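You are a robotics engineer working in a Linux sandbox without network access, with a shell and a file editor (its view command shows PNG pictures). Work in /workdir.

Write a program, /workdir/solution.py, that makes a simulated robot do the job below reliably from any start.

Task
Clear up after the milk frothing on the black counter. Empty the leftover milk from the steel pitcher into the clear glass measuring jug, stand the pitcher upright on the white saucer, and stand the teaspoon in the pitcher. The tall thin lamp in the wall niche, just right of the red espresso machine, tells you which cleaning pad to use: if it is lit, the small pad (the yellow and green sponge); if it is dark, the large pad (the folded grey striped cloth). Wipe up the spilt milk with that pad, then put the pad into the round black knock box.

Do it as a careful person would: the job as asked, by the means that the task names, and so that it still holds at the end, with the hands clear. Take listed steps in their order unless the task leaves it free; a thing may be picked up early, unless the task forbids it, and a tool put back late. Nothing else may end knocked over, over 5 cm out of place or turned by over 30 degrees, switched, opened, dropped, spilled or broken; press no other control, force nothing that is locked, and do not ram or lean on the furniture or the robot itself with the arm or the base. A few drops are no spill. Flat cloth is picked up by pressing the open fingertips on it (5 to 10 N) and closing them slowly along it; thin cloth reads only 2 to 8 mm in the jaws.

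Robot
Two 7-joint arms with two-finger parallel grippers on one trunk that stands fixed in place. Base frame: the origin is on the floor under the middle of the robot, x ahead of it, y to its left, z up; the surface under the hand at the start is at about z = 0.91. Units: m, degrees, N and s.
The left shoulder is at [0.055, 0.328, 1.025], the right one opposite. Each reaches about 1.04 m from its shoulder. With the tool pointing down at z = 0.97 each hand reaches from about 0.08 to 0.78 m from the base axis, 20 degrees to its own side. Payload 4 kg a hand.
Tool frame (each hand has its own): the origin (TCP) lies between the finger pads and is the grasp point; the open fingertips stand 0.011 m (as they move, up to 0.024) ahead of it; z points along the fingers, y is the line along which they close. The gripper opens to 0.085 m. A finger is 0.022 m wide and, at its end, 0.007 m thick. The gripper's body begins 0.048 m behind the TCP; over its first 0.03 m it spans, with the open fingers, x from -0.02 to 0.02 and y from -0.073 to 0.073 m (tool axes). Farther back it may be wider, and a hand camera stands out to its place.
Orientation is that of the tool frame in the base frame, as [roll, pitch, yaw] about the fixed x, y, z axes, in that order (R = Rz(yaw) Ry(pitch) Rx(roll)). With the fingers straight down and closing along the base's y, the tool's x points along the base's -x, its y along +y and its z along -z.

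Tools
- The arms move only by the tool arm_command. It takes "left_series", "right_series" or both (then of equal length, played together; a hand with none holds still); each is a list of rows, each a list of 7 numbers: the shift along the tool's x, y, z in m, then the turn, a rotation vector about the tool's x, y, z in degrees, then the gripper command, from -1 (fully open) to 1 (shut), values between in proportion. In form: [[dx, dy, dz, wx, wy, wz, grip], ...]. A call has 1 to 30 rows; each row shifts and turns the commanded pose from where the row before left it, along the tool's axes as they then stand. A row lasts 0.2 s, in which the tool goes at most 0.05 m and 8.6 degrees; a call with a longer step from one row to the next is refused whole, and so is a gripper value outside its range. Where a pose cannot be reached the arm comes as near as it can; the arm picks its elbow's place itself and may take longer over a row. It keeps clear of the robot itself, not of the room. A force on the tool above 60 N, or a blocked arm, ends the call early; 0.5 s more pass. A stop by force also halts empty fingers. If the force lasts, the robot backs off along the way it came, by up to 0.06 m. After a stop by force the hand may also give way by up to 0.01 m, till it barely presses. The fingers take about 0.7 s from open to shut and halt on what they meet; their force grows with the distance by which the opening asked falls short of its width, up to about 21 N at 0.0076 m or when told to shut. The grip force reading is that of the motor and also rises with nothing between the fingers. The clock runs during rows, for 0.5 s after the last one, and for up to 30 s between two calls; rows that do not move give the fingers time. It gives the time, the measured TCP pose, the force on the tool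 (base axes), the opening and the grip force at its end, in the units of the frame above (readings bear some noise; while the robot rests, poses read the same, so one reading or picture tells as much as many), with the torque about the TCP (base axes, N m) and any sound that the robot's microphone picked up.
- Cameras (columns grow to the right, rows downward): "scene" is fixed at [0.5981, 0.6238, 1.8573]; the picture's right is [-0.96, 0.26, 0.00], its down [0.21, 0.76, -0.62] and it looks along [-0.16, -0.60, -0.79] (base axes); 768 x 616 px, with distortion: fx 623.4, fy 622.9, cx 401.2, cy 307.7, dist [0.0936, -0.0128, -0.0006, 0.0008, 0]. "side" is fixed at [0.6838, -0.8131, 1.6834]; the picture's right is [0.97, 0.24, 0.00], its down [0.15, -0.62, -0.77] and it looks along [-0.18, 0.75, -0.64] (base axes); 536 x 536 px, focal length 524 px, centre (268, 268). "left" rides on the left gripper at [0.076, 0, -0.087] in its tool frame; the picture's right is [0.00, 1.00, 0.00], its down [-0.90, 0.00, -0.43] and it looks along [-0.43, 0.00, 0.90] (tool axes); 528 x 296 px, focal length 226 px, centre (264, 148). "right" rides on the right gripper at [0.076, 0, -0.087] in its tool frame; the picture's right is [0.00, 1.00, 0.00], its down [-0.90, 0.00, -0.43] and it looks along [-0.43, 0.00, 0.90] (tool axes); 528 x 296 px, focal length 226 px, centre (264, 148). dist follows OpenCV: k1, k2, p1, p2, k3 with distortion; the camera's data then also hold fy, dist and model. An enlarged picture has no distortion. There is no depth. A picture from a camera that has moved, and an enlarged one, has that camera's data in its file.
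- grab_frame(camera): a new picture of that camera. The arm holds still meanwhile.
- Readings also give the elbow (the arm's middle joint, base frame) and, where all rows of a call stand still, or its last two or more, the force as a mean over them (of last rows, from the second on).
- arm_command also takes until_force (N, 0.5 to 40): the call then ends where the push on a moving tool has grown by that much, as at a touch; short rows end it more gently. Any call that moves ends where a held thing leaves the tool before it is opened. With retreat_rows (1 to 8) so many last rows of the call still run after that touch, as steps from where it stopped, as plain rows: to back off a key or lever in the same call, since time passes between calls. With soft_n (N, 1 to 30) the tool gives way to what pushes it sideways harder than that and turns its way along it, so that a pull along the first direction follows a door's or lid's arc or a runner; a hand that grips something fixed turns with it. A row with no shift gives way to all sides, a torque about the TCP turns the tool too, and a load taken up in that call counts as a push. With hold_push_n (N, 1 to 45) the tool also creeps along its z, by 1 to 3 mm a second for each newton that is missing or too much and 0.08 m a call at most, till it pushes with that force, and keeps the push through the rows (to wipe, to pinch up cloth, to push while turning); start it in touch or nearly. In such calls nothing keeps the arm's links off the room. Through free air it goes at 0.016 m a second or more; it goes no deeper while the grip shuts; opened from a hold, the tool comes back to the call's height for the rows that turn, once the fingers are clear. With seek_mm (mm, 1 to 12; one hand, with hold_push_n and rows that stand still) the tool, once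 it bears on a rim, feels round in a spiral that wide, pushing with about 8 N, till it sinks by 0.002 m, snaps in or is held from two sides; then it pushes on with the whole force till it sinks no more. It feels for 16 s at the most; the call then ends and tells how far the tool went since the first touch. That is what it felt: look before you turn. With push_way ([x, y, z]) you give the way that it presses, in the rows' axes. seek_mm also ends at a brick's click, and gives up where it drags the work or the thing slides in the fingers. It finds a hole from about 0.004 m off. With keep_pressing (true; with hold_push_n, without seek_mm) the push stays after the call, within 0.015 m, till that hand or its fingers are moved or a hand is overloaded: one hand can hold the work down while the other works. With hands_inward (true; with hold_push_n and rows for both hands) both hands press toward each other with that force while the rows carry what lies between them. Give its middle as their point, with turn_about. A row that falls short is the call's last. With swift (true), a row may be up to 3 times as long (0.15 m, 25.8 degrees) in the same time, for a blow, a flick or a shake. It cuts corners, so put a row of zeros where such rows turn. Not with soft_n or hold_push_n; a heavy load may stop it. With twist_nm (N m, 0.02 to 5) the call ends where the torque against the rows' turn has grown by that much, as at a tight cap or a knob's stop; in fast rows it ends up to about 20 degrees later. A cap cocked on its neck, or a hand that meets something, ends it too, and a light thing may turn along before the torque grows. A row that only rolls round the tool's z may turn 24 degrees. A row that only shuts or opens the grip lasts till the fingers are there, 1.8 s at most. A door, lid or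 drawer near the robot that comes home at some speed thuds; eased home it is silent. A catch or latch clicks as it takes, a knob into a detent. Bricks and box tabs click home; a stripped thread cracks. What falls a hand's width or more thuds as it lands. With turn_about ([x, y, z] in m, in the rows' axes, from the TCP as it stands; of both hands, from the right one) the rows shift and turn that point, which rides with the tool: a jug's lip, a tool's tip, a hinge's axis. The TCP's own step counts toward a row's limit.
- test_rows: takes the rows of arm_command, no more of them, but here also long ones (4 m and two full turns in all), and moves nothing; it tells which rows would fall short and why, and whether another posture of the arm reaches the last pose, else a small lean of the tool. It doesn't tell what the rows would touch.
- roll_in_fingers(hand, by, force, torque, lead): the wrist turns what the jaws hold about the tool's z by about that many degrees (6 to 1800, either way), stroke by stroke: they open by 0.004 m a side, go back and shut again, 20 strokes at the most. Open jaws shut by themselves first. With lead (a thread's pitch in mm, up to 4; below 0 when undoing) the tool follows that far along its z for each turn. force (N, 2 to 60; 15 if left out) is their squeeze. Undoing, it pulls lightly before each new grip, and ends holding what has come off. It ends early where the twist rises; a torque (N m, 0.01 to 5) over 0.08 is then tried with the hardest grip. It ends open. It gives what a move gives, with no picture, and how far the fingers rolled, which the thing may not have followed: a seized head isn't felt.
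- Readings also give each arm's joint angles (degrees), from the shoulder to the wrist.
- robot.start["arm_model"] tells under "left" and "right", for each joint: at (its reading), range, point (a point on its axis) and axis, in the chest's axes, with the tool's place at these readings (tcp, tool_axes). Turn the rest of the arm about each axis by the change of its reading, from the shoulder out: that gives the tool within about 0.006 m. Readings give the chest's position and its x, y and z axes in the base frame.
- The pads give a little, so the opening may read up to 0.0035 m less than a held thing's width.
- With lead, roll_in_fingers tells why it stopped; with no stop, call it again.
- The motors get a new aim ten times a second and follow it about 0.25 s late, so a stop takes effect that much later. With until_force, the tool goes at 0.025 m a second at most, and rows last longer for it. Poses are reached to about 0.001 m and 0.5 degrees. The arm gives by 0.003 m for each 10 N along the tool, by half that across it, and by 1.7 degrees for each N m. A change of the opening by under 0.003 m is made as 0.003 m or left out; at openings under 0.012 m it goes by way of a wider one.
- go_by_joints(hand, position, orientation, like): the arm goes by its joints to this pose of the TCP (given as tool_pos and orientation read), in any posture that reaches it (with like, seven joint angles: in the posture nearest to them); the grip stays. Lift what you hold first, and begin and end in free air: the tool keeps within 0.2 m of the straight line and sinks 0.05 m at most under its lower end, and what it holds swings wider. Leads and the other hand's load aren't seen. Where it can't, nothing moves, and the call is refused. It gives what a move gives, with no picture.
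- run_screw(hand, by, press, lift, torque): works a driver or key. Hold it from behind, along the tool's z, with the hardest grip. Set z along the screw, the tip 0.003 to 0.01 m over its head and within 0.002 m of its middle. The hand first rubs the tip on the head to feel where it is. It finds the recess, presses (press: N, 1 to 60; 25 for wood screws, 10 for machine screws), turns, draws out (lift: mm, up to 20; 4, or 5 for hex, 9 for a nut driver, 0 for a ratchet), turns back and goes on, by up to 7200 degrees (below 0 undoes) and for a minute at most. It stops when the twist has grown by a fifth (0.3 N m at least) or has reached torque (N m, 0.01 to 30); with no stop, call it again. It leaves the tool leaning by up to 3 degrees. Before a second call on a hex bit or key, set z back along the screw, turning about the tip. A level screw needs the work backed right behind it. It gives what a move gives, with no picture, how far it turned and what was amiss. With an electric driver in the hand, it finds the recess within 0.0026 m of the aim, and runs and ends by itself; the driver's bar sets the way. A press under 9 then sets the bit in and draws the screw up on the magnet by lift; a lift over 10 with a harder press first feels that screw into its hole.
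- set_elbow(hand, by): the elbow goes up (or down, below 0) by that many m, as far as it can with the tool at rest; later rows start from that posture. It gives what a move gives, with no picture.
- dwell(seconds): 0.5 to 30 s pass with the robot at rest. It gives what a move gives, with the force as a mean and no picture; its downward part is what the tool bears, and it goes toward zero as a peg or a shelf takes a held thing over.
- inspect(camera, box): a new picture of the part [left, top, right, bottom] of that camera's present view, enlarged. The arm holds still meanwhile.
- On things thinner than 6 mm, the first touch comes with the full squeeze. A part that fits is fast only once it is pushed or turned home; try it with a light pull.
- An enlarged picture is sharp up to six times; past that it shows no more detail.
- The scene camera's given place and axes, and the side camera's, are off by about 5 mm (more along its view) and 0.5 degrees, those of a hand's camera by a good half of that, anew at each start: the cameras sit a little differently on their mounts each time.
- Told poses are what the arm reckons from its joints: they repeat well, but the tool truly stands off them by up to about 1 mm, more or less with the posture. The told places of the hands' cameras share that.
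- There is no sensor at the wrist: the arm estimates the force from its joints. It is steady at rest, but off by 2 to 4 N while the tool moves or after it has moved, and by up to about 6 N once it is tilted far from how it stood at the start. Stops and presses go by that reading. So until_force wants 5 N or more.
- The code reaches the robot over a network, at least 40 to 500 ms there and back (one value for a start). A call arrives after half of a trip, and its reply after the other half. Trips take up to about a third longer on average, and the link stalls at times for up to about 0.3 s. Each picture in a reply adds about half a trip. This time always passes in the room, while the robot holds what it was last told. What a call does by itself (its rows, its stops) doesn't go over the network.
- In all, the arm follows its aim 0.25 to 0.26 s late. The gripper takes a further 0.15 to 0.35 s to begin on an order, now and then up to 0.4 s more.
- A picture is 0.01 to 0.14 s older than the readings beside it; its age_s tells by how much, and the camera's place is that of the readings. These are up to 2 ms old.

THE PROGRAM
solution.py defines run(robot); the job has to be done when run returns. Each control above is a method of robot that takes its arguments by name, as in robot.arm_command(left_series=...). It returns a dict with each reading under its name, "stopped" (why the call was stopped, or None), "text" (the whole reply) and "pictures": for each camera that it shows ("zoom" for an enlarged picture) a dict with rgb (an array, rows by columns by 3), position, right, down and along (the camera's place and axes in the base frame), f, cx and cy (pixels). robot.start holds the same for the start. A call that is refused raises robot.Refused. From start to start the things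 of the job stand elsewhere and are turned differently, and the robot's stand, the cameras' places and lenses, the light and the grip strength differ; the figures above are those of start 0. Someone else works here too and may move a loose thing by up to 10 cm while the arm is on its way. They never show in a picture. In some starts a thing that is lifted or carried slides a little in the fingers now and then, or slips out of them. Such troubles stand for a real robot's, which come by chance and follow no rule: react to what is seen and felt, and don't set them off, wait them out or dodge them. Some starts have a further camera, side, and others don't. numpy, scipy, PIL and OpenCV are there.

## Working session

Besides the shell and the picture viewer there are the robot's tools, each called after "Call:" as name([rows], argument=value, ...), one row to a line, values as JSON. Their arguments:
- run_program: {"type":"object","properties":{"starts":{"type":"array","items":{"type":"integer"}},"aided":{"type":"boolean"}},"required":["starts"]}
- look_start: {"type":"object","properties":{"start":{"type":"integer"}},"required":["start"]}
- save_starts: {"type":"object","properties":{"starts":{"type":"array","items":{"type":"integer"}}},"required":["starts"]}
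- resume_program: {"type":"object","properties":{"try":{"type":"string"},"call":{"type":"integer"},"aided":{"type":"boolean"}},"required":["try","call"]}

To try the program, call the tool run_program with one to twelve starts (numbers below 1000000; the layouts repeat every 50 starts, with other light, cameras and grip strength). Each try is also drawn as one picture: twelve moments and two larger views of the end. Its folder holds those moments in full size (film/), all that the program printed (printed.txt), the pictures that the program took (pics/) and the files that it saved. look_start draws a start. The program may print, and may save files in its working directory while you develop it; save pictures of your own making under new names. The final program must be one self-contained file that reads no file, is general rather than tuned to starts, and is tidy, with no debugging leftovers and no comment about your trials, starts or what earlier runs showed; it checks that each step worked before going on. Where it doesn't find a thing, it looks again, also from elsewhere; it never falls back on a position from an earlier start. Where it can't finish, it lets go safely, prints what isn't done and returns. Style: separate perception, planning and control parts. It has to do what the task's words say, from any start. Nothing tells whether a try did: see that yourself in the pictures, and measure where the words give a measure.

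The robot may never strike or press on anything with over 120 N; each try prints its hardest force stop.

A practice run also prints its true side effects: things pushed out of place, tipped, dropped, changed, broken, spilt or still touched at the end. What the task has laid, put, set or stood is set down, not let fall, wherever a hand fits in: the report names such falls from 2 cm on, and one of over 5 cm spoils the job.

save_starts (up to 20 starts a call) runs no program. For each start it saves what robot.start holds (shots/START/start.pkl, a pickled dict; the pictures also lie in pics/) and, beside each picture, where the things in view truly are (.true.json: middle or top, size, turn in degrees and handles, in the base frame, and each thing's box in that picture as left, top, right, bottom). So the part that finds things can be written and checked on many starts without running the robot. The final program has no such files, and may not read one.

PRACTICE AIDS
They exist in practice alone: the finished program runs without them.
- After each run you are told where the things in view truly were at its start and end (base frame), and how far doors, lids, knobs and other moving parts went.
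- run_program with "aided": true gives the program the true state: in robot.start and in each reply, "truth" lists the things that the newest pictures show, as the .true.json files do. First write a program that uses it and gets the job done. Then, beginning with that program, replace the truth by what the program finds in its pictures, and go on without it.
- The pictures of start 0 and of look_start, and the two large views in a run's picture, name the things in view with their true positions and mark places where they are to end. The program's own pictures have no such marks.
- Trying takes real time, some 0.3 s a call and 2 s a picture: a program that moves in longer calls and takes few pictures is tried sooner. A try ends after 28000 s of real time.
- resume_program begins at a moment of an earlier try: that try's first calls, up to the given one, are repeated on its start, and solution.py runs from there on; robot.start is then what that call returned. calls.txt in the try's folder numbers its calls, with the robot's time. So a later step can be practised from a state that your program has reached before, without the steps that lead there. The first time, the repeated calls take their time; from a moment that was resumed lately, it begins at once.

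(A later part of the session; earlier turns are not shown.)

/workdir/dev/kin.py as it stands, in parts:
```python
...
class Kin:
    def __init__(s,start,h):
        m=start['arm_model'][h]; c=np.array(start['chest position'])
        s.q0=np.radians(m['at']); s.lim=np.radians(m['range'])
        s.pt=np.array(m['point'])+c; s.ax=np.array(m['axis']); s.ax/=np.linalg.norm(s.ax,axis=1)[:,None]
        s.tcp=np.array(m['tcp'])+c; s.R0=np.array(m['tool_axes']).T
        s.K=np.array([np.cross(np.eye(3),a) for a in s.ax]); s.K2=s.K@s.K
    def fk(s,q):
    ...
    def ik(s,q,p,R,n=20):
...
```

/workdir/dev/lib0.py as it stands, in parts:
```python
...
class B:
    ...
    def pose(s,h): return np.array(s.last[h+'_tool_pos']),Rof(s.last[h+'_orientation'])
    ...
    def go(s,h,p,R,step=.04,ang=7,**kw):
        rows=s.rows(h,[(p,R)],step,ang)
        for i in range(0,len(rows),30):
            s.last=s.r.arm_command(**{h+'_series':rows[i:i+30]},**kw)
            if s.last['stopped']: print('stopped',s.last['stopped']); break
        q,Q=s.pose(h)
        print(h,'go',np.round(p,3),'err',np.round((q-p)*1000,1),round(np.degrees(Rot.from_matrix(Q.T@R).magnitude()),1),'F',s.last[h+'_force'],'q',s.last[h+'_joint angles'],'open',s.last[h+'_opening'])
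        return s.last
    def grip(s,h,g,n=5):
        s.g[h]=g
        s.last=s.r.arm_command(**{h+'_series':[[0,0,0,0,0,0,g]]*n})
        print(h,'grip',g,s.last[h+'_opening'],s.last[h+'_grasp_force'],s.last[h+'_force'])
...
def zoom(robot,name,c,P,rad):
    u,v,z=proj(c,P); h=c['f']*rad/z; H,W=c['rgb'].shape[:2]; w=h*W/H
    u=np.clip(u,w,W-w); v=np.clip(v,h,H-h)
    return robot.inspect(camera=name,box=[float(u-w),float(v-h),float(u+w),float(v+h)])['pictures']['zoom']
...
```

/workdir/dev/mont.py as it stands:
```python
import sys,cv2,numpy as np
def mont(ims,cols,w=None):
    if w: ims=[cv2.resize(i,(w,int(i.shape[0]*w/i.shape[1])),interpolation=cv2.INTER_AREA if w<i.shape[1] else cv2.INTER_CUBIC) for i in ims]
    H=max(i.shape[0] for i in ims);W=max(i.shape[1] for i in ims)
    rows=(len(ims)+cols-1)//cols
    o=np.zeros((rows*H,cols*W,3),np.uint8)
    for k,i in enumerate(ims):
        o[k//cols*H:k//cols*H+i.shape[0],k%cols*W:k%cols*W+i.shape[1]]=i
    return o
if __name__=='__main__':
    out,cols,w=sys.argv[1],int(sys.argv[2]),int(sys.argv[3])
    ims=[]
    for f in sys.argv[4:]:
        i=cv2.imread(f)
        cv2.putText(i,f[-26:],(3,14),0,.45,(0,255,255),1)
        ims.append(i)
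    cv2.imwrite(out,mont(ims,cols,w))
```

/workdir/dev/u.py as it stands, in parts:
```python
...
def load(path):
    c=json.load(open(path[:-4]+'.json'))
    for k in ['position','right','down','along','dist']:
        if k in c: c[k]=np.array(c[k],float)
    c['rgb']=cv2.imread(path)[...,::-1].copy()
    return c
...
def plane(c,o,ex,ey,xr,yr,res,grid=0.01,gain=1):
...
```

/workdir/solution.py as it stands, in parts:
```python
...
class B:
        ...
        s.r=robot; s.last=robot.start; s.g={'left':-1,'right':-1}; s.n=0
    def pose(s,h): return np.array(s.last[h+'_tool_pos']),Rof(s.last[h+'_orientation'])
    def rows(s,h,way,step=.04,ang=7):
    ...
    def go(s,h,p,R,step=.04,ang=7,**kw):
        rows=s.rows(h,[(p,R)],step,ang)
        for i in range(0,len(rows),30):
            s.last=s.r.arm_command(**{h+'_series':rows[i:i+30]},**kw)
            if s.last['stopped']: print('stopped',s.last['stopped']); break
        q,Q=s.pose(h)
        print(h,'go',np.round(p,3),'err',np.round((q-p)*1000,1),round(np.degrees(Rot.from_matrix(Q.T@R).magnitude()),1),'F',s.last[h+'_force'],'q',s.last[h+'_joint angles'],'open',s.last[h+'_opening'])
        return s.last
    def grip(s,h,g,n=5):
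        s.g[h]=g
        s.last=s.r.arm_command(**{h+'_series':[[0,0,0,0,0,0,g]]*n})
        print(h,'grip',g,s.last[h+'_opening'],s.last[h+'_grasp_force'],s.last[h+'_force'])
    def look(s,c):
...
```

Call:
run_program(starts=[4], aided=true)

```text
start 4: the program crashed; ended at 2 s after 2 calls; force stops 0; side effects: sponge was laid on the spill, not wiped over it; picture: runs/007_start4/film.png
truly, at the start (base frame, m): milk pitcher middle [0.61, -0.021, 0.958], turned -82.0 degrees; measuring jug middle [0.796, -0.004, 0.966], turned 7.0 degrees; saucer middle [0.79, -0.36, 0.919], turned 102.0 degrees; teaspoon middle [0.399, -0.235, 0.917], turned -177.0 degrees; sponge middle [0.59, 0.218, 0.926]; knock box middle [0.757, 0.281, 0.97], turned -77.0 degrees
truly, at the end (base frame, m): milk pitcher middle [0.61, -0.021, 0.958], turned -82.0 degrees; measuring jug middle [0.796, -0.004, 0.966], turned 7.0 degrees; saucer middle [0.79, -0.36, 0.919], turned 102.0 degrees; teaspoon middle [0.399, -0.235, 0.917], turned -177.0 degrees; sponge middle [0.59, 0.218, 0.926]; knock box middle [0.757, 0.281, 0.97], turned -77.0 degrees
right go [ 0.45 -0.25  1.1 ] err [-0.1 -0.8  0.3] 0.4 F [0.6, 0.8, 2.0] q [13.1, 11.7, 2.4, 83.2, -0.6, 85.4, 169.1] open 0.0851
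Traceback (most recent call last):
  File "solution.py", line 73, in run
    gj('left',p,R,[0,10,0,70,0,80,0])
    ~~^^^^^^^^^^^^^^^^^^^^^^^^^^^^^^^
  File "solution.py", line 69, in gj
    b.last=robot.go_by_joints(hand=h,position=list(p),orientation=eul(R),like=like); print(h,'gj',b.last['time'],b.last[h+'_joint angles'],b.last[h+'_tool_pos'],b.last['stopped'])
           ~~~~~~~~~~~~~~~~~~^^^^^^^^^^^^^^^^^^^^^^^^^^^^^^^^^^^^^^^^^^^^^^^^^^^^^^
Refused: it found no way there; nothing moved
```

```bash
cd /workdir; cat dev/lib0.py > solution.py; cat >> solution.py <<'E'
def run(robot):
    b=B(robot); log=[]
    T=np.array([.68,-.2,1.2]); c=robot.start['pictures']['side']
    ray=T-[.1,0,0]-c['position']; ray/=np.linalg.norm(ray)
    z=np.cross(ray,[0,0,1.]); z/=np.linalg.norm(z); z*=np.sign(z[0])
    for y,g in [(ray,-1),(np.cross(z,ray),-1),(np.cross(z,ray),1)]:
        R=np.stack([np.cross(y,z),y,z],1)
        if g<0: b.go('right',T,R)
        b.grip('right',g)
        zoom(robot,'side',c,T-z*.12,.17)
        log.append(b.pose('right'))
    pickle.dump(log,open('log.pkl','wb'))
E
```

```text
(no output)
```

Call:
run_program(starts=[0], aided=true)

```text
start 0: the program ran to its end; ended at 15 s after 8 calls; force stops 0; side effects: sponge was laid on the spill, not wiped over it; picture: runs/008_start0/film.png
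truly, at the start (base frame, m): milk pitcher middle [0.562, -0.339, 0.958], turned 111.0 degrees; measuring jug middle [0.663, -0.036, 0.966], turned -159.0 degrees; saucer middle [0.719, -0.305, 0.919], turned 79.0 degrees; teaspoon middle [0.394, -0.049, 0.917], turned -13.0 degrees; sponge middle [0.404, 0.218, 0.926]; knock box middle [0.739, 0.255, 0.97], turned 113.0 degrees; bar cloth middle [0.479, 0.481, 0.913], its own corners [[0.427, 0.525, 0.911], [0.425, 0.519, 0.913], [0.426, 0.518, 0.914], [0.429, 0.522, 0.917]], 28% lying open
truly, at the end (base frame, m): milk pitcher middle [0.562, -0.339, 0.958], turned 111.0 degrees; measuring jug middle [0.663, -0.036, 0.966], turned -159.0 degrees; saucer middle [0.719, -0.305, 0.919], turned 79.0 degrees; teaspoon middle [0.394, -0.049, 0.917], turned -13.0 degrees; sponge middle [0.404, 0.218, 0.926]; knock box middle [0.739, 0.255, 0.97], turned 113.0 degrees; bar cloth middle [0.479, 0.481, 0.913], its own corners [[0.427, 0.525, 0.911], [0.425, 0.519, 0.913], [0.426, 0.518, 0.914], [0.429, 0.522, 0.917]], 28% lying open; tamper middle [0.915, -0.179, 0.958], turned -90.0 degrees; tasting glass middle [0.936, -0.066, 0.94], turned -90.0 degrees; wall television button middle [0.807, -0.499, 1.431], slid to -0.0 (shut 0.0, open 0.002); tasting glass middle [0.952, -0.341, 0.94], turned -90.0 degrees; tamper middle [0.922, 0.035, 0.956], turned -90.0 degrees
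truly, parts that move: wall television button slides from 0 (shut) to 2 (open) mm: -0 at the start, -0 to -0 on the way, -0 at the end
right go [ 0.68 -0.2   1.2 ] err [-0.1 -0.3 -1.2] 0.1 F [-2.6, 1.9, -1.2] q [-1.6, 16.6, -18.9, 121.5, 170.7, 48.3, 49.5] open 0.0853
right grip -1 0.0853 0.0 [-2.3, 2.6, -2.0]
right go [ 0.68 -0.2   1.2 ] err [ 0.3 -0.3  0. ] 0.1 F [-1.5, 0.0, -0.7] q [-19.1, 20.5, -41.8, 120.8, 165.6, 49.8, -29.1] open 0.0853
right grip -1 0.0853 0.1 [-1.4, 0.0, -0.6]
right grip 1 0.0 17.1 [-1.5, 0.0, -0.7]
```

```bash
cd /workdir; ls runs/008_start0; cat > /tmp/t.py <<'E'
import sys,glob; sys.path.insert(0,'dev')
from u import *
log=pickle.load(open(glob.glob('runs/008_start0/**/log.pkl',recursive=True)[0],'rb'))
ims=[]
for k,(f,(p,R)) in enumerate(zip(sorted(glob.glob('runs/008_start0/pics/*zoom.png')),log)):
    c=load(f)
    ims.append(plane(c,p,R[:,2],R[:,0 if k==0 else 1],(-.28,.04),(-.11,.13) if k==0 else (-.09,.09),.0004,grid=.02,gain=1.7))
cv2.imwrite('dev/m.png',mont(ims,2))
E
python3 /tmp/t.py
```

```text
calls.txt
film
film.png
log.pkl
pics
printed.txt
solution.py
```

View /workdir/dev/m.png

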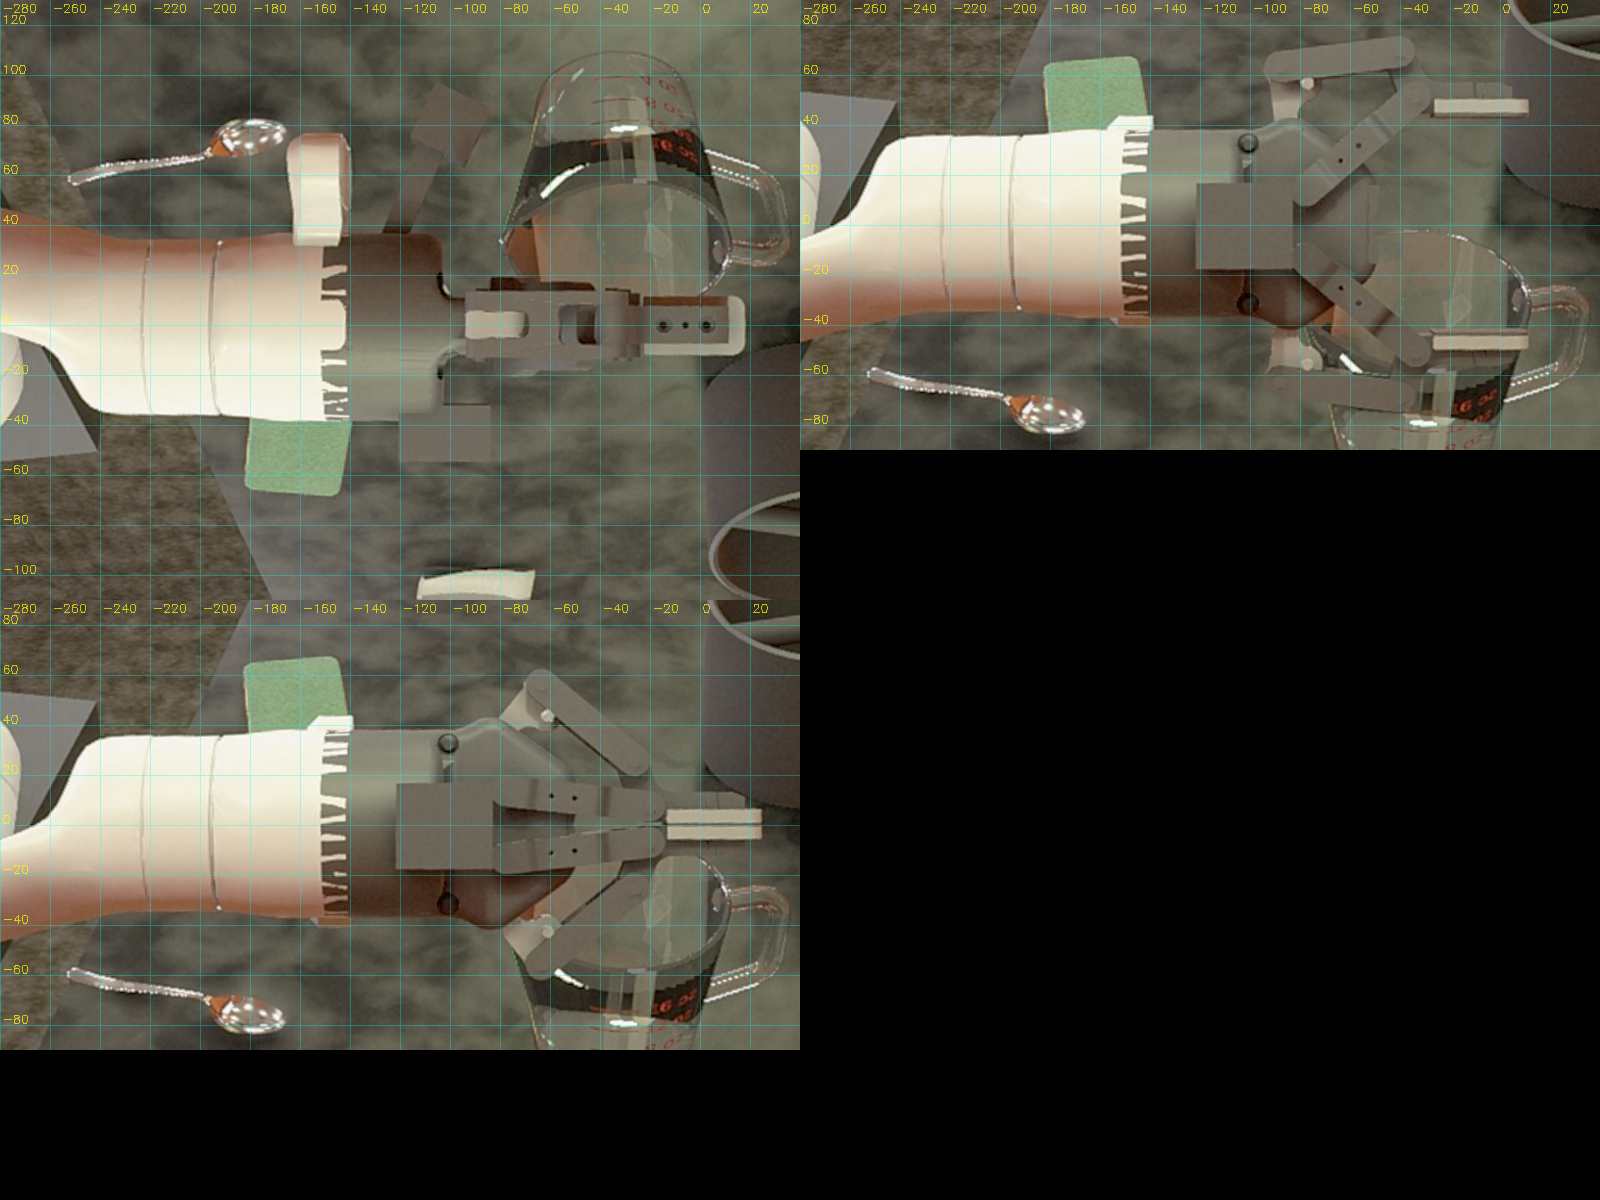

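```bash
cd /workdir
cat > /tmp/t.py <<'E'
import sys,pickle; sys.path.insert(0,'dev')
from kin import *
np.set_printoptions(precision=1,suppress=True,linewidth=150)
d=pickle.load(open('shots/4/start.pkl','rb')); k=Kin(d,'right')
log=pickle.load(open('runs/006_start4/log.pkl','rb'))
q=np.radians([-12.3, -3.7, -7.4, 94.3, -2.2, 69.7, 5.4])
from scipy.spatial.transform import Slerp
for p,o,qa,t in log:
    p0,R0,_,_=k.fk(q); R=Rot.from_euler('xyz',o,degrees=True)
    sl=Slerp([0,1],Rot.concatenate([Rot.from_matrix(R0),R]))
    for u in [.33,.66,1]: q=k.ik(q,p0+(np.array(p)-p0)*u,sl(u).as_matrix())
    print(t,np.array(qa),np.degrees(q)-qa)
    q=np.radians(qa)
E
python3 /tmp/t.py
```

```text
16.9 [-15.8  -2.2   1.7  96.8 -18.4  67.9  40.2] [-0.3 -0.  -0.1  0.  -0.  -0.   0.2]
18.1 [-20.8   4.    7.5  95.2 -31.6  74.4  72.5] [ 0.1  0.   0.1 -0.1  0.   0.1 -0. ]
19.2 [-26.7  13.4   7.9  89.2 -38.4  85.3  96.8] [ 0.3  0.   0.5  0.  -0.1  0.   0.1]
20.4 [-31.   23.8   4.7  79.4 -39.4  96.2 114.6] [ 0.3  0.   0.5  0.  -0.2  0.1  0.1]
21.4 [-32.4  31.1   1.7  70.8 -38.1 103.8 123.6] [ 0.1 -0.   0.2  0.1 -0.1 -0.1  0.1]
23.3 [-21.6  30.2   0.9  69.  -41.8  98.6 112.7] [-0.8  0.1 -1.3 -0.1  0.5 -0.3 -0.3]
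24.5 [-11.8  32.6  -1.5  61.5 -43.3  94.3 100.3] [ 0.4  0.   0.7 -0.1 -0.3  0.3  0.2]
25.4 [ -5.4  36.2  -2.7  53.  -43.4  92.9  91.6] [ 0.3  0.1  0.6 -0.1 -0.3  0.3  0.1]
26.6 [  9.3  39.    3.5  33.2 -27.5 102.8  75.7] [ 0.   0.   0.2 -0.1 -0.2  0.2  0. ]
28.5 [ 15.3  48.5   6.5   8.3 -22.5 118.3  67.2] [ 0.1 -0.2  0.2  0.5 -0.  -0.2  0.2]
29.2 [ 15.3  48.6   6.5   8.3 -22.5 118.4  67.2] [-0.   0.1 -0.  -0.3 -0.   0.1 -0. ]
30.1 [ 15.3  48.6   6.5   8.3 -22.5 118.4  67.2] [-0.   0.2 -0.  -0.5 -0.   0.2 -0.1]
31.6 [ 15.7  47.9   7.    9.8 -21.9 117.5  67.8] [-0.   0.1 -0.1 -0.1  0.   0.1 -0.1]
32.3 [ 15.9  48.7   7.1   8.  -21.8 118.7  67.3] [ 0.1 -0.1  0.1  0.3  0.  -0.2  0. ]
33.3 [ 14.9  48.3  -7.6   9.2  -8.  117.3  66.3] [  1.3  -0.2  14.9   0.  -13.5   0.6   1.4]
34.2 [ 14.6  48.7 -18.9   9.1   3.3 117.3  65.2] [  0.9  -0.6  11.8   0.3 -10.6   0.    1.2]
35.7 [ -7.4  38.8 -29.9  42.6 -12.7  93.   72.9] [-0.2  0.1 -0.6  0.   0.5 -0.1 -0.2]
36.7 [-18.9  39.9 -35.5  52.6 -22.8  86.   81.8] [-0.   0.   0.  -0.1 -0.   0.1 -0. ]
37.9 [-33.1  35.8 -36.9  64.2 -24.8  87.3  92.9] [-0.1  0.  -0.1  0.   0.   0.1  0.1]
39.0 [-44.6  34.5 -34.9  69.5 -25.1  92.3 104.2] [-0.9  0.4 -1.7 -0.1  0.9 -0.3 -0.6]
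40.0 [-51.7  35.3 -34.   70.2 -23.2  96.1 110.7] [ 0.  -0.   0.1 -0.  -0.  -0.   0.1]
```

```bash
cd /workdir
mkdir -p src; cat > src/10_geometry.py <<'E'
# ---------------------------------------------------------------- geometry

def shift(x=0.0, y=0.0, z=0.0):
    pose = np.eye(4)
    pose[:3, 3] = x, y, z
    return pose


def turn(axis, degrees):
    pose = np.eye(4)
    pose[:3, :3] = Rotation.from_euler(axis, degrees, degrees=True).as_matrix()
    return pose


def placed(pose, points):
    """Points given in the pose's own axes, in the axes that the pose is given in."""
    return np.asarray(points, float) @ pose[:3, :3].T + pose[:3, 3]


def unit(heading):
    return np.array([np.cos(np.radians(heading)), np.sin(np.radians(heading))])


def heading_of(vector):
    return float(np.degrees(np.arctan2(vector[1], vector[0])))


def wrapped(degrees):
    return (degrees + 180.0) % 360.0 - 180.0


def distance(a, b):
    return float(np.hypot(a[0] - b[0], a[1] - b[1]))


def tool_pose(point, heading, descent, camera_ahead=True):
    """The fingers point along `heading`, `descent` degrees below level, and close along a level line.

    The hand's camera is on the upper (far) side of the fingers, or else on the lower (near) side.
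    """
    return shift(*point) @ turn("z", heading) @ turn("y", 90 + descent) @ turn("z", 180 if camera_ahead else 0)


def between(start, end, fractions):
    """Poses on the straight way from one pose to another."""
    swing = Rotation.from_matrix(start[:3, :3].T @ end[:3, :3]).as_rotvec()
    fractions = np.asarray(fractions, float)[:, None]
    poses = np.tile(np.eye(4), (len(fractions), 1, 1))
    poses[:, :3, :3] = start[:3, :3] @ Rotation.from_rotvec(fractions * swing).as_matrix()
    poses[:, :3, 3] = start[:3, 3] + fractions * (end[:3, 3] - start[:3, 3])
    return list(poses)


def separation(start, end):
    """How far two poses are apart, in metres and in degrees."""
    cosine = (np.trace(start[:3, :3].T @ end[:3, :3]) - 1) / 2
    return np.linalg.norm(end[:3, 3] - start[:3, 3]), np.degrees(np.arccos(np.clip(cosine, -1, 1)))


def subdivided(waypoints, step, swing, eased=False):
    """Poses along the waypoints, at most `step` metres and `swing` degrees apart, without the first."""
    gaps = [separation(a, b) for a, b in zip(waypoints, waypoints[1:])]
    marks = np.cumsum([0] + [max(way / step, angle / swing, 1e-9) for way, angle in gaps])
    ramp = 2 if eased else 0
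    count = max(1, int(np.ceil(marks[-1])) + ramp)
    pace = np.minimum(ramp + 1, np.minimum(np.arange(count) + 1, count - np.arange(count)))
    poses = []
    for mark in np.cumsum(pace) / pace.sum() * marks[-1]:
        leg = min(np.searchsorted(marks, mark) - 1, len(gaps) - 1)
        poses += between(waypoints[leg], waypoints[leg + 1], [(mark - marks[leg]) / (marks[leg + 1] - marks[leg])])
    return poses


E
cat > src/40_kinematics.py <<'E'
# ---------------------------------------------------------------- planning: the arms and what is in their way

class Kinematics:
    """One arm's joints, from the model that the robot gives."""

    def __init__(self, start, side):
        model, chest = start["arm_model"][side], np.array(start["chest position"])
        self.rest = np.radians(model["at"])
        self.limits = np.radians(model["range"])
        self.points = np.array(model["point"]) + chest
        self.axes = np.array(model["axis"]) / np.linalg.norm(model["axis"], axis=1)[:, None]
        self.skew = np.array([np.cross(np.eye(3), axis) for axis in self.axes])
        self.skew_squared = self.skew @ self.skew
        self.tool = shift(*(model["tcp"] + chest))
        self.tool[:3, :3] = Rotation.from_matrix(np.array(model["tool_axes"]).T).as_matrix()
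        self.wrist = placed(np.linalg.inv(self.tool), self.points[5])
        self.shoulder = np.array([*self.points[0, :2], self.points[1, 2]])

    def forward(self, joints):
        """The tool's pose, and a point and the axis of each joint."""
        change = (joints - self.rest)[:, None, None]
        turns = np.eye(3) + np.sin(change) * self.skew + (1 - np.cos(change)) * self.skew_squared
        links = np.tile(np.eye(4), (7, 1, 1))
        links[:, :3, :3] = turns
        links[:, :3, 3] = self.points - np.einsum("nij,nj->ni", turns, self.points)
        for index in range(1, 7):
            links[index] = links[index - 1] @ links[index]
        points = np.einsum("nij,nj->ni", links[:, :3, :3], self.points) + links[:, :3, 3]
        return links[6] @ self.tool, points, np.einsum("nij,nj->ni", links[:, :3, :3], self.axes)

    def reach(self, joints, goal):
        """The posture at a nearby pose, by the least joint motion, as the robot itself picks it."""
        for _ in range(8):
            pose, points, axes = self.forward(joints)
            swing = goal[:3, :3] @ pose[:3, :3].T
            error = np.r_[goal[:3, 3] - pose[:3, 3], (swing - swing.T)[[2, 0, 1], [1, 2, 0]] / 2]
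            if np.abs(error).max() < 1.5e-3:
                return joints
            jacobian = np.vstack([np.cross(axes, pose[:3, 3] - points).T, axes.T])
            joints = joints + jacobian.T @ np.linalg.solve(jacobian @ jacobian.T + 1e-4 * np.eye(6), error)
        return None

    def margin(self, joints):
        """Degrees left to the nearest end of a joint; an outstretched elbow counts as one."""
        room = np.minimum(joints - self.limits[:, 0], self.limits[:, 1] - joints)
        return float(np.degrees(min(room.min(), joints[3] - np.radians(15))))

    def follow(self, joints, poses):
        """The postures along a path, or None where the arm cannot follow it."""
        track = []
        for pose in poses:
            following = self.reach(joints, pose)
            if following is None or np.abs(following - joints).max() > 0.45:
                return None
            if self.margin(following) < min(JOINT_MARGIN, self.margin(joints) - 0.5):
                return None
            joints = following
            track.append(joints)
        return track

    def postures(self, pose, swivels=(0, -35, 35)):
        """Elbow-up postures that reach a pose."""
        wrist, found = placed(pose, self.wrist), []
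        for swivel in swivels:
            joints = np.radians([0, 20, swivel, 80, 0, 0, 0])
            joints[0] = self.axes[0, 2] * np.radians(heading_of(wrist - self.shoulder))
            for _ in range(25):
                straight, points, axes = self.forward(joints)
                error = wrist - points[5]
                if np.abs(error).max() < 2e-4:
                    break
                jacobian = np.cross(axes[[0, 1, 3]], points[5] - points[[0, 1, 3]]).T
                step = jacobian.T @ np.linalg.solve(jacobian @ jacobian.T + 1e-4 * np.eye(3), error)
                joints[[0, 1, 3]] += step / max(1, np.abs(step).max() / 0.5)
            else:
                continue
            signs = np.sign((axes[4:] @ straight[:3, :3])[[0, 1, 2], [2, 1, 2]])
            roll, bend, spin = euler_zyz(straight[:3, :3].T @ pose[:3, :3])
            for angles in ((roll, bend, spin), (roll + 180, -bend, spin + 180)):
                posture = np.r_[joints[:4], signs * np.radians(wrapped(np.array(angles)))]
                if self.margin(posture) >= JOINT_MARGIN:
                    found.append(posture)
        return found

    def balls(self, joints, opening):
        """The arm and its hand as balls: rows of x, y, z and radius."""
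        pose, points, _ = self.forward(joints)
        hand = hand_balls(opening)
        links = [points[a] + share * (points[b] - points[a]) for a, b in ((3, 5), (3, 1)) for share in (0, 0.25, 0.5, 0.75)]
        return np.vstack([np.c_[placed(pose, hand[:, :3]), hand[:, 3]], np.c_[links, np.full(len(links), 0.055)]])


def euler_zyz(matrix):
    roll = np.arctan2(matrix[1, 2], matrix[0, 2])
    rest = Rotation.from_euler("z", -roll).as_matrix() @ matrix
    return np.degrees([roll, np.arctan2(rest[0, 2], rest[2, 2]), np.arctan2(rest[1, 0], rest[1, 1])])


def tip_reach(opening):
    """How far the fingertips stand ahead of the tool's origin."""
    return 0.024 - 0.013 * (opening / FULL_OPENING) ** 2


@functools.lru_cache(maxsize=None)
def hand_balls(opening):
    half, tip = opening / 2, tip_reach(opening)
    finger = [(0.0, half + 0.003, tip - 0.009, 0.009), (0.0, half + 0.005, tip - 0.027, 0.012),
              (0.0, half + 0.014, tip - 0.051, 0.019), (0.0, 0.044 + 0.3 * half, -0.078, 0.020),
              (0.0, 0.018, -0.075, 0.023), (0.055, 0.026, -0.152, 0.026)]
    middle = [(0.078, 0.0, -0.100, 0.026), (-0.038, 0.0, -0.103, 0.024), (0.0, 0.0, -0.309, 0.050)]
    middle += [(0.0, 0.0, back, 0.041) for back in (-0.125, -0.165, -0.205, -0.25)]
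    return np.array(finger + [(x, -y, z, radius) for x, y, z, radius in finger] + middle)


@dataclass
class Space:
    """Obstacles: upright cylinders (x, y, radius, top), boxes (low corner, high corner) and balls."""
    cylinders: list
    boxes: list
    balls: np.ndarray

    def clearance(self, balls):
        centres, gaps = balls[:, None, :3], []
        if self.cylinders:
            x, y, radius, top = np.array(self.cylinders).T
            beyond = np.stack([np.hypot(centres[..., 0] - x, centres[..., 1] - y) - radius, centres[..., 2] - top], -1)
            gaps.append(signed_distance(beyond))
        low, high = np.array(self.boxes).transpose(1, 0, 2)
        gaps.append(signed_distance(np.maximum(low - centres, centres - high)))
        gaps.append(np.linalg.norm(centres - self.balls[:, :3], axis=-1) - self.balls[:, 3])
        return float((np.hstack(gaps) - balls[:, 3:]).min())


def signed_distance(beyond):
    return np.linalg.norm(np.maximum(beyond, 0), axis=-1) + np.minimum(beyond.max(-1), 0)


E
cat > dev/exp_head.py <<'E'
import functools, itertools, pickle
from dataclasses import dataclass, field, replace
import cv2, numpy as np
from scipy.spatial.transform import Rotation
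from scipy import ndimage, optimize
JOINT_MARGIN=5; FULL_OPENING=.085; TOP=.91
E
cat > dev/exp_lib.py <<'E'
np.set_printoptions(precision=4,suppress=True,linewidth=160)
def truth(d,name):
    return [x for x in d['truth'] if x['name']==name][0]
class X:
    def __init__(s,robot):
        s.r=robot; s.last=robot.start; s.g={'left':-1,'right':-1}
        for h in s.g:
            if s.last[h+'_opening']<.08: s.g[h]=1
        s.k={h:Kinematics(robot.start,h) for h in s.g} if 'arm_model' in robot.start else None
    def pose(s,h):
        T=shift(*s.last[h+'_tool_pos']); T[:3,:3]=Rotation.from_euler('xyz',s.last[h+'_orientation'],degrees=True).as_matrix(); return T
    def q(s,h): return np.radians(s.last[h+'_joint angles'])
    def show(s,h,tag=''):
        L=s.last; print(tag,'t',L['time'],h,L[h+'_tool_pos'],'F',L[h+'_force'],'M',L[h+'_wrist_torque'],'open',L[h+'_opening'],L[h+'_grasp_force'],L['stopped'] or '',[ (k,v) for k,v in L.items() if 'sound' in k or 'heard' in k] or '')
    def go(s,h,way,step=.04,swing=7,eased=True,tag='',**kw):
        T=s.pose(h); rows=[]
        for U in subdivided([T]+list(way),step,swing,eased):
            D=np.linalg.inv(T)@U; T=U
            rows.append([*map(float,D[:3,3]),*map(float,Rotation.from_matrix(D[:3,:3]).as_rotvec(degrees=True)),s.g[h]])
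        for i in range(0,len(rows),30):
            s.last=s.r.arm_command(**{h+'_series':rows[i:i+30]},**kw)
            if s.last['stopped']: break
        s.show(h,tag+' err %.4f %.1f'%separation(s.pose(h),T))
    def grip(s,h,g,n=1,**kw):
        g0=s.g[h]; s.g[h]=g
        s.last=s.r.arm_command(**{h+'_series':[[0,0,0,0,0,0,float(x)] for x in np.linspace(g0,g,n+1)[1:]]+[[0,0,0,0,0,0,g]]*2},**kw); s.show(h,'grip')
    def dwell(s,h,t=1):
        s.last=s.r.dwell(seconds=t); s.show(h,'dwell')
    def joints(s,h,q):
        q0=s.q(h); n=int(np.ceil(np.abs(q-q0)[:6].max()/1.2))
        for u in np.arange(1,n+1)/n:
            qq=q0+(q-q0)*u; T=s.k[h].forward(qq)[0]
            s.last=s.r.go_by_joints(hand=h,position=[float(v) for v in T[:3,3]],orientation=[float(v) for v in Rotation.from_matrix(T[:3,:3]).as_euler('xyz',degrees=True)],like=[float(v) for v in np.degrees(qq)])
            print('joints',np.round(np.degrees(qq-s.q(h))),s.last['time'])
    def start_path(s,h,way):
        k=s.k[h]; best=None
        for q in k.postures(way[0]):
            tr=k.follow(q,subdivided(way,.03,6))
            if tr:
                m=min(k.margin(t) for t in tr)
                m=min(m,25)-.02*np.degrees(np.abs(q-s.q(h)).sum())
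                if best is None or m>best[0]: best=(m,q)
        print('posture',best); s.joints(h,best[1])
    def zoom(s,name,P,rad,c=None):
        c=c or (s.cams[name] if name in('scene','side') else s.r.grab_frame(camera=name)['pictures'][name])
        d=np.array(P)-c['position']; z=d@c['along']; u=c['cx']+c['f']*(d@c['right'])/z; v=c['cy']+c['f']*(d@c['down'])/z
        h=c['f']*rad/z; H,W=c['rgb'].shape[:2]; w=h*W/H
        u=np.clip(u,w,W-w); v=np.clip(v,h,H-h)
        return s.r.inspect(camera=name,box=[float(u-w),float(v-h),float(u+w),float(v+h)])
E
cat > dev/exp.sh <<'E'
#!/bin/bash
cd /workdir; cat dev/exp_head.py src/10_geometry.py src/40_kinematics.py dev/exp_lib.py - > solution.py
E
chmod +x dev/exp.sh; dev/exp.sh <<'E'
def run(robot):
    b=X(robot); h='right'; b.cams=robot.start['pictures']
    t=truth(robot.start,'milk pitcher'); P=shift(*t['centre'][:2],TOP)@turn('z',t['yaw'])@shift(.0175)
    J=np.array(truth(robot.start,'measuring jug')['centre']); S=np.array(truth(robot.start,'saucer')['centre'])
    jt=truth(robot.start,'measuring jug'); J[:2]+=unit(jt['yaw'])*.0215
    G=tool_pose((0,0,.058),90,20)
    if (P@G)[0,2]<0: G=tool_pose((0,0,.058),-90,20)
    G=G@shift(0,0,-.004)
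    side=np.sign(G[1,2])
    hd=heading_of(J-b.k[h].shoulder)-90*side
    def pour(th):
        lip=np.array([.038,0,.095])
        z=1.022+np.interp(th,[0,45,90,125],[.115,.08,.055,.05])
        return shift(*(J[:2]-.012*unit(hd)),z)@turn('z',hd)@turn('y',th)@shift(*-lip)@G
    pre=P@G@shift(0,0,-.07)
    way=[shift(0,0,.15)@pre,pre,P@G,shift(0,0,.15)@P@G]+[pour(t) for t in range(0,130,10)]
    b.start_path(h,way)
    b.go(h,way[1:2]); robot.grab_frame(camera=h); b.go(h,way[2:3],.02); robot.grab_frame(camera=h)
    b.dwell(h); b.grip(h,1); b.go(h,way[3:4],.02); b.dwell(h); r=robot.grab_frame(camera=h); print(truth(r,'milk pitcher'), b.pose(h)@np.linalg.inv(G)@shift(-.0175,0,.0485))
    b.go(h,[pour(0)],.02,4); b.dwell(h)
    th=0
    for t in [40,60,70,80,90,100,110,120]:
        b.go(h,[pour(x) for x in np.linspace(th,t,5)[1:]],.02,3); th=t
        r=b.zoom('side',J+[0,0,.09],.13); print(t,truth(r,'milk pitcher'))
        robot.grab_frame(camera=h)
        b.dwell(h,1)
    b.go(h,[pour(x) for x in range(120,-1,-10)],.03,6); b.dwell(h)
    D=shift(S[0],S[1],.925)@turn('z',heading_of(S-b.k[h].shoulder)-90*side)@G
    b.go(h,[shift(0,0,.12)@D,shift(0,0,.015)@D],.03)
    b.go(h,[shift(0,0,-.015)@D],.003,until_force=6); print(b.last['text']); b.dwell(h)
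    b.grip(h,-1); b.go(h,[b.pose(h)@shift(0,0,-.08)],.02)
    r=b.zoom('side',S+[0,0,.05],.1); print(truth(r,'milk pitcher'))
    b.zoom('side',J,.1)
E
```

```text
(no output)
```

Call:
run_program(starts=[0], aided=true)

```text
start 0: the program crashed; ended at 0 s after 0 calls; force stops 0; side effects: sponge was laid on the spill, not wiped over it; picture: runs/009_start0/film.png
truly, at the start (base frame, m): milk pitcher middle [0.562, -0.339, 0.958], turned 111.0 degrees; measuring jug middle [0.663, -0.036, 0.966], turned -159.0 degrees; saucer middle [0.719, -0.305, 0.919], turned 79.0 degrees; teaspoon middle [0.394, -0.049, 0.917], turned -13.0 degrees; sponge middle [0.404, 0.218, 0.926]; knock box middle [0.739, 0.255, 0.97], turned 113.0 degrees; bar cloth middle [0.479, 0.481, 0.913], its own corners [[0.427, 0.525, 0.911], [0.425, 0.519, 0.913], [0.426, 0.518, 0.914], [0.429, 0.522, 0.917]], 28% lying open
truly, at the end (base frame, m): milk pitcher middle [0.562, -0.339, 0.958], turned 111.0 degrees; measuring jug middle [0.663, -0.036, 0.966], turned -159.0 degrees; saucer middle [0.719, -0.305, 0.919], turned 79.0 degrees; teaspoon middle [0.394, -0.049, 0.917], turned -13.0 degrees; sponge middle [0.404, 0.218, 0.926]; knock box middle [0.739, 0.255, 0.97], turned 113.0 degrees; bar cloth middle [0.479, 0.481, 0.913], its own corners [[0.427, 0.525, 0.911], [0.425, 0.519, 0.913], [0.426, 0.518, 0.914], [0.429, 0.522, 0.917]], 28% lying open
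posture None
Traceback (most recent call last):
  File "solution.py", line 282, in run
    b.start_path(h,way)
    ~~~~~~~~~~~~^^^^^^^
  File "solution.py", line 259, in start_path
    print('posture',best); s.joints(h,best[1])
                                      ~~~~^^^
TypeError: 'NoneType' object is not subscriptable
```

```bash
cd /workdir; cat > dev/fake.py <<'E'
"""kinematic dry run: python3 dev/fake.py START"""
import sys,pickle,json,runpy,numpy as np,glob
from scipy.spatial.transform import Rotation
def start(s):
    d=pickle.load(open(f'/workdir/shots/{s}/start.pkl','rb')); T={}
    for f in glob.glob(f'/workdir/shots/{s}/pics/*.true.json'):
        for x in json.load(open(f))['things']: T[x['name']]=x
    d['truth']=list(T.values()); return d
class Fake:
    class Refused(Exception): pass
    def __init__(s,n,M):
        s.start=start(n); s.M=M; s.k={h:M['Kinematics'](s.start,h) for h in('left','right')}
        s.q={h:s.k[h].rest.copy() for h in s.k}; s.d=dict(s.start)
    def out(s):
        d=dict(s.d)
        for h in s.k:
            T=s.k[h].forward(s.q[h])[0]; d[h+'_tool_pos']=T[:3,3].round(4).tolist(); d[h+'_orientation']=Rotation.from_matrix(T[:3,:3]).as_euler('xyz',degrees=True).tolist(); d[h+'_joint angles']=np.degrees(s.q[h]).round(1).tolist()
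        return d
    def arm_command(s,**kw):
        for h in s.k:
            T=s.k[h].forward(s.q[h])[0]
            for r in kw.get(h+'_series',[]):
                assert np.linalg.norm(r[:3])<=.05 and np.linalg.norm(r[3:6])<=8.6,r
                D=np.eye(4); D[:3,3]=r[:3]; D[:3,:3]=Rotation.from_rotvec(r[3:6],degrees=True).as_matrix(); T=T@D
                q=s.k[h].reach(s.q[h],T); assert q is not None and s.k[h].margin(q)>-3,('reach',np.degrees(s.q[h]))
                s.q[h]=q
        return s.out()
    def go_by_joints(s,hand,like,**kw): s.q[hand]=np.radians(like); return s.out()
    def __getattr__(s,n): return lambda **kw: s.out()
if __name__=='__main__':
    M=runpy.run_path('/workdir/solution.py'); M['run'](Fake(int(sys.argv[1]),M))
E
cat > /tmp/t.py <<'E'
import sys; sys.path.insert(0,'dev')
from fake import *
globals().update(runpy.run_path('solution.py'))
d=start(0)
for h in ['left','right']:
  k=Kinematics(d,h)
  for T in [tool_pose((.6,-.1,1.),20,20),tool_pose((.5,-.1,1.),-20,80,False),tool_pose((.5,-.32,1.12),21,20)]:
    for q in k.postures(T): print(h,np.degrees(q).round(),separation(k.forward(q)[0],T))
    print()
E
python3 /tmp/t.py
```

```text
left [  63.   52.    0.   72. -103.  -73.   59.] (np.float64(0.0005664744409440272), np.float64(0.010533270987651184))
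left [  63.   52.    0.   72.   77.   73. -121.] (np.float64(0.0003235059752244782), np.float64(0.008628502590917814))
left [ 47.  58. -35.  71. -81. -93.  58.] (np.float64(0.0005730072514856946), np.float64(0.010229284649492104))
left [  47.   58.  -35.   71.   99.   93. -122.] (np.float64(0.00035397218131173996), np.float64(0.009759229739484664))
left [  80.   56.   35.   73. -129.  -56.   68.] (np.float64(0.0006902585410362772), np.float64(0.010529689630133525))
left [  80.   56.   35.   73.   51.   56. -112.] (np.float64(0.0001791176395406982), np.float64(0.006897641994907288))

left [ 46.  38.   0.  62.   5.  71. 152.] (np.float64(0.00016032798022636564), np.float64(0.005505789712510757))
left [  30.   42.  -35.   61. -151.  -76.  -42.] (np.float64(0.0007571835940110309), np.float64(0.011458203525628345))
left [ 30.  42. -35.  61.  29.  76. 138.] (np.float64(0.00038358134628042477), np.float64(0.007055948550811452))
left [ 63.  40.  35.  63. 160. -73. -13.] (np.float64(0.0006995414967526432), np.float64(0.010627251099032432))
left [ 63.  40.  35.  63. -20.  73. 167.] (np.float64(0.00021702900156583252), np.float64(0.004190930030729165))


right [ 26.  27.   0. 133.  -7. -50.   3.] (np.float64(0.00023971882614025862), np.float64(0.0032265652521239023))
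right [ -0.  32. -35. 132. -19. -54.  25.] (np.float64(0.000303902901463384), np.float64(0.003352087782194166))
right [  -0.   32.  -35.  132.  161.   54. -155.] (np.float64(0.00042673850256881325), np.float64(0.0041443977397777046))
right [ 52.  29.  35. 134.   6. -50. -20.] (np.float64(0.00031160227669919114), np.float64(0.003341034787416288))

right [ 32.  23.   0.  87.   9.  64. 124.] (np.float64(0.00011044495786659368), np.float64(0.004177479292395346))
right [  10.   27.  -35.   86. -154.  -68.  -70.] (np.float64(0.0006104764262993159), np.float64(0.0030945600269635166))
right [ 10.  27. -35.  86.  26.  68. 110.] (np.float64(0.00017088950019606455), np.float64(0.00444729635264877))
right [ 56.  25.  35.  88.  -8.  64. 139.] (np.float64(5.3418127015749436e-05), np.float64(0.004160414888349779))

right [-30.  -5.   0. 139.  77. -48. -48.] (np.float64(0.0004075023391298079), np.float64(0.003500534629094694))
right [ -30.   -5.    0.  139. -103.   48.  132.] (np.float64(0.00037726645200303907), np.float64(0.0036863124417367368))
right [-68.  -5. -35. 138.  78. -52. -49.] (np.float64(0.00038871319934718205), np.float64(0.0037334724003426373))
right [ -68.   -5.  -35.  138. -102.   52.  131.] (np.float64(0.0003389026577681267), np.float64(0.003855002727390592))
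right [  9.  -7.  35. 139.  76. -43. -46.] (np.float64(0.00038628722913259855), np.float64(0.00321534646469286))
right [   9.   -7.   35.  139. -104.   43.  134.] (np.float64(0.0003431568391721529), np.float64(0.0034773834832031044))
```

```bash
cd /workdir; python3 dev/fake.py 4 2>&1 | cut -c1-150 | tail -5; sed -i "s/b.zoom('side'/b.zoom(cam/g; s/^    b=X(robot); h='right'; b.cams=robot.start\['pictures'\]/&; cam='side'/" solution.py; python3 - <<'E'
import pickle
print(pickle.load(open('/workdir/shots/4/start.pkl','rb'))['pictures']['side']['position'])
E
```

```text
chest axes: [[1.0, -0.0002, 0.0], [0.0002, 1.0, 0.0], [0.0, 0.0, 1.0]]
dwell t 0.0 right [0.7863, -0.3598, 0.9703] F [0.0, 0.0, 0.0] M [0.0, 0.0, 0.0] open 0.0851 0.0  
grip t 0.0 right [0.7863, -0.3598, 0.9703] F [0.0, 0.0, 0.0] M [0.0, 0.0, 0.0] open 0.0851 0.0  
 err 0.0001 0.0 t 0.0 right [0.7111, -0.3567, 0.9976] F [0.0, 0.0, 0.0] M [0.0, 0.0, 0.0] open 0.0851 0.0  
{'name': 'milk pitcher', 'centre': [0.61, -0.021, 0.958], 'size': [0.118, 0.083, 0.097], 'yaw': -82.0, 'tilt': 0, 'foot_top_z': [0.91, 1.007], 'box': 
[ 0.4867 -0.651   1.9913]
```

Call:
run_program(starts=[4], aided=true)

```text
start 4: the program crashed; ended at 4 s after 2 calls; force stops 0; side effects: sponge was laid on the spill, not wiped over it; picture: runs/010_start4/film.png
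truly, at the start (base frame, m): milk pitcher middle [0.61, -0.021, 0.958], turned -82.0 degrees; measuring jug middle [0.796, -0.004, 0.966], turned 7.0 degrees; saucer middle [0.79, -0.36, 0.919], turned 102.0 degrees; teaspoon middle [0.399, -0.235, 0.917], turned -177.0 degrees; sponge middle [0.59, 0.218, 0.926]; knock box middle [0.757, 0.281, 0.97], turned -77.0 degrees
truly, at the end (base frame, m): milk pitcher middle [0.61, -0.021, 0.958], turned -82.0 degrees; measuring jug middle [0.796, -0.004, 0.966], turned 7.0 degrees; saucer middle [0.79, -0.36, 0.919], turned 102.0 degrees; teaspoon middle [0.399, -0.235, 0.917], turned -177.0 degrees; sponge middle [0.59, 0.218, 0.926]; knock box middle [0.757, 0.281, 0.97], turned -77.0 degrees
posture (np.float64(6.14837342857078), array([ 0.3577,  0.1945, -0.6109,  2.0644, -1.3254, -0.8375,  1.0031]))
joints [-1.  0. -1. -0.  0.  0. -0.] 3.7
Traceback (most recent call last):
  File "solution.py", line 282, in run
    b.start_path(h,way)
    ~~~~~~~~~~~~^^^^^^^
  File "solution.py", line 259, in start_path
    print('posture',best); s.joints(h,best[1])
                           ~~~~~~~~^^^^^^^^^^^
  File "solution.py", line 249, in joints
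    s.last=s.r.go_by_joints(hand=h,position=[float(v) for v in T[:3,3]],orientation=[float(v) for v in Rotation.from_matrix(T[:3,:3]).as_euler('xyz',degrees=True)],like=[float(v) for v in np.degrees(qq)])
           ~~~~~~~~~~~~~~~~^^^^^^^^^^^^^^^^^^^^^^^^^^^^^^^^^^^^^^^^^^^^^^^^^^^^^^^^^^^^^^^^^^^^^^^^^^^^^^^^^^^^^^^^^^^^^^^^^^^^^^^^^^^^^^^^^^^^^^^^^^^^^^^^^^^^^^^^^^^^^^^^^^^^^^^^^^^^^^^^^^^^^^^^^^^^^^^^^
Refused: it found no way there; nothing moved
```

```bash
cd /workdir; cat > /tmp/t.py <<'E'
import sys; sys.path.insert(0,'dev')
from fake import *
globals().update(runpy.run_path('solution.py'))
d=start(4); k=Kinematics(d,'right'); kl=Kinematics(d,'left')
q=np.array([ 0.3577,  0.1945, -0.6109,  2.0644, -1.3254, -0.8375,  1.0031]); q0=k.rest
sp=Space([],[((-9,-9,-9),(9,9,.9))],kl.balls(kl.rest,.085))
for u in np.linspace(0,1,11):
    T,P,_=k.forward(q0+(q-q0)*u); print(u.round(1),T[:3,3],P[3],P[5],round(sp.clearance(k.balls(q0+(q-q0)*u,.085)),3))
E
python3 /tmp/t.py
```

```text
0.0 [ 0.3377 -0.1664  1.273 ] [ 0.0993 -0.3158  1.4435] [ 0.3385 -0.1663  1.5825] 0.152
0.1 [ 0.3671 -0.0839  1.247 ] [ 0.1027 -0.3147  1.4431] [ 0.3473 -0.1478  1.5492] 0.084
0.2 [ 0.3849 -0.0023  1.235 ] [ 0.1062 -0.3136  1.4427] [ 0.3517 -0.1307  1.5147] 0.03
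0.3 [0.3983 0.0691 1.2353] [ 0.1097 -0.3127  1.4423] [ 0.3518 -0.1154  1.4793] 0.014
0.4 [0.4143 0.1233 1.2426] [ 0.1132 -0.3118  1.4418] [ 0.3477 -0.1024  1.4437] -0.017
0.5 [0.4372 0.1554 1.2497] [ 0.1168 -0.3111  1.4413] [ 0.3398 -0.0919  1.4083] -0.039
0.6 [0.4671 0.1629 1.2494] [ 0.1204 -0.3104  1.4408] [ 0.3284 -0.0844  1.3735] -0.027
0.7 [0.4998 0.1448 1.2367] [ 0.124  -0.3098  1.4402] [ 0.3137 -0.0801  1.3398] -0.014
0.8 [0.5283 0.1017 1.2113] [ 0.1276 -0.3094  1.4396] [ 0.2964 -0.0792  1.3076] 0.015
0.9 [0.545  0.036  1.1774] [ 0.1313 -0.309   1.439 ] [ 0.2769 -0.0819  1.2773] 0.057
1.0 [ 0.5437 -0.0477  1.1435] [ 0.135  -0.3087  1.4383] [ 0.2557 -0.0883  1.2493] 0.109
```

```bash
cd /workdir; python3 - <<'E'
s=open('dev/exp_lib.py').read()
s+='''    def park(s,h):
        k=s.k[h]; y=1 if h=='left' else -1
        T=tool_pose((.36,.42*y,1.22),15*y,65)
        q=min(k.postures(T,(0,)),key=lambda q:abs(q[4]))
        s.last=s.r.go_by_joints(hand=h,position=[float(v) for v in T[:3,3]],orientation=[float(v) for v in Rotation.from_matrix(T[:3,:3]).as_euler('xyz',degrees=True)],like=[float(v) for v in np.degrees(q)])
        print('park',np.degrees(q).round(),s.last[h+'_joint angles'],s.last['time'])
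'''
open('dev/exp_lib.py','w').write(s)
s=open('solution.py').read()
s=s[s.index('def run(robot)'):].replace("    b.start_path(h,way)","    b.park('left'); b.park('right'); b.start_path(h,way)")
open('dev/e1.py','w').write(s)
E
dev/exp.sh < dev/e1.py; python3 dev/fake.py 4 2>&1 | cut -c1-150 | head -5
```

```text
park [-18. -17.   0.  94.  -1.  79.   3.] [-18.2, -17.0, 0.0, 93.5, -1.4, 78.5, 3.2] 0.0
park [-18. -17.   0.  94.  -1.  79.   3.] [-18.3, -17.0, 0.0, 93.5, -1.4, 78.5, 3.3] 0.0
posture (np.float64(7.221629243160997), array([ 0.3577,  0.1945, -0.6109,  2.0644, -1.3254, -0.8375,  1.0031]))
joints [-0. -0.  0. -0.  0. -0. -0.] 0.0
joints [-0.  0.  0. -0. -0.  0. -0.] 0.0
```

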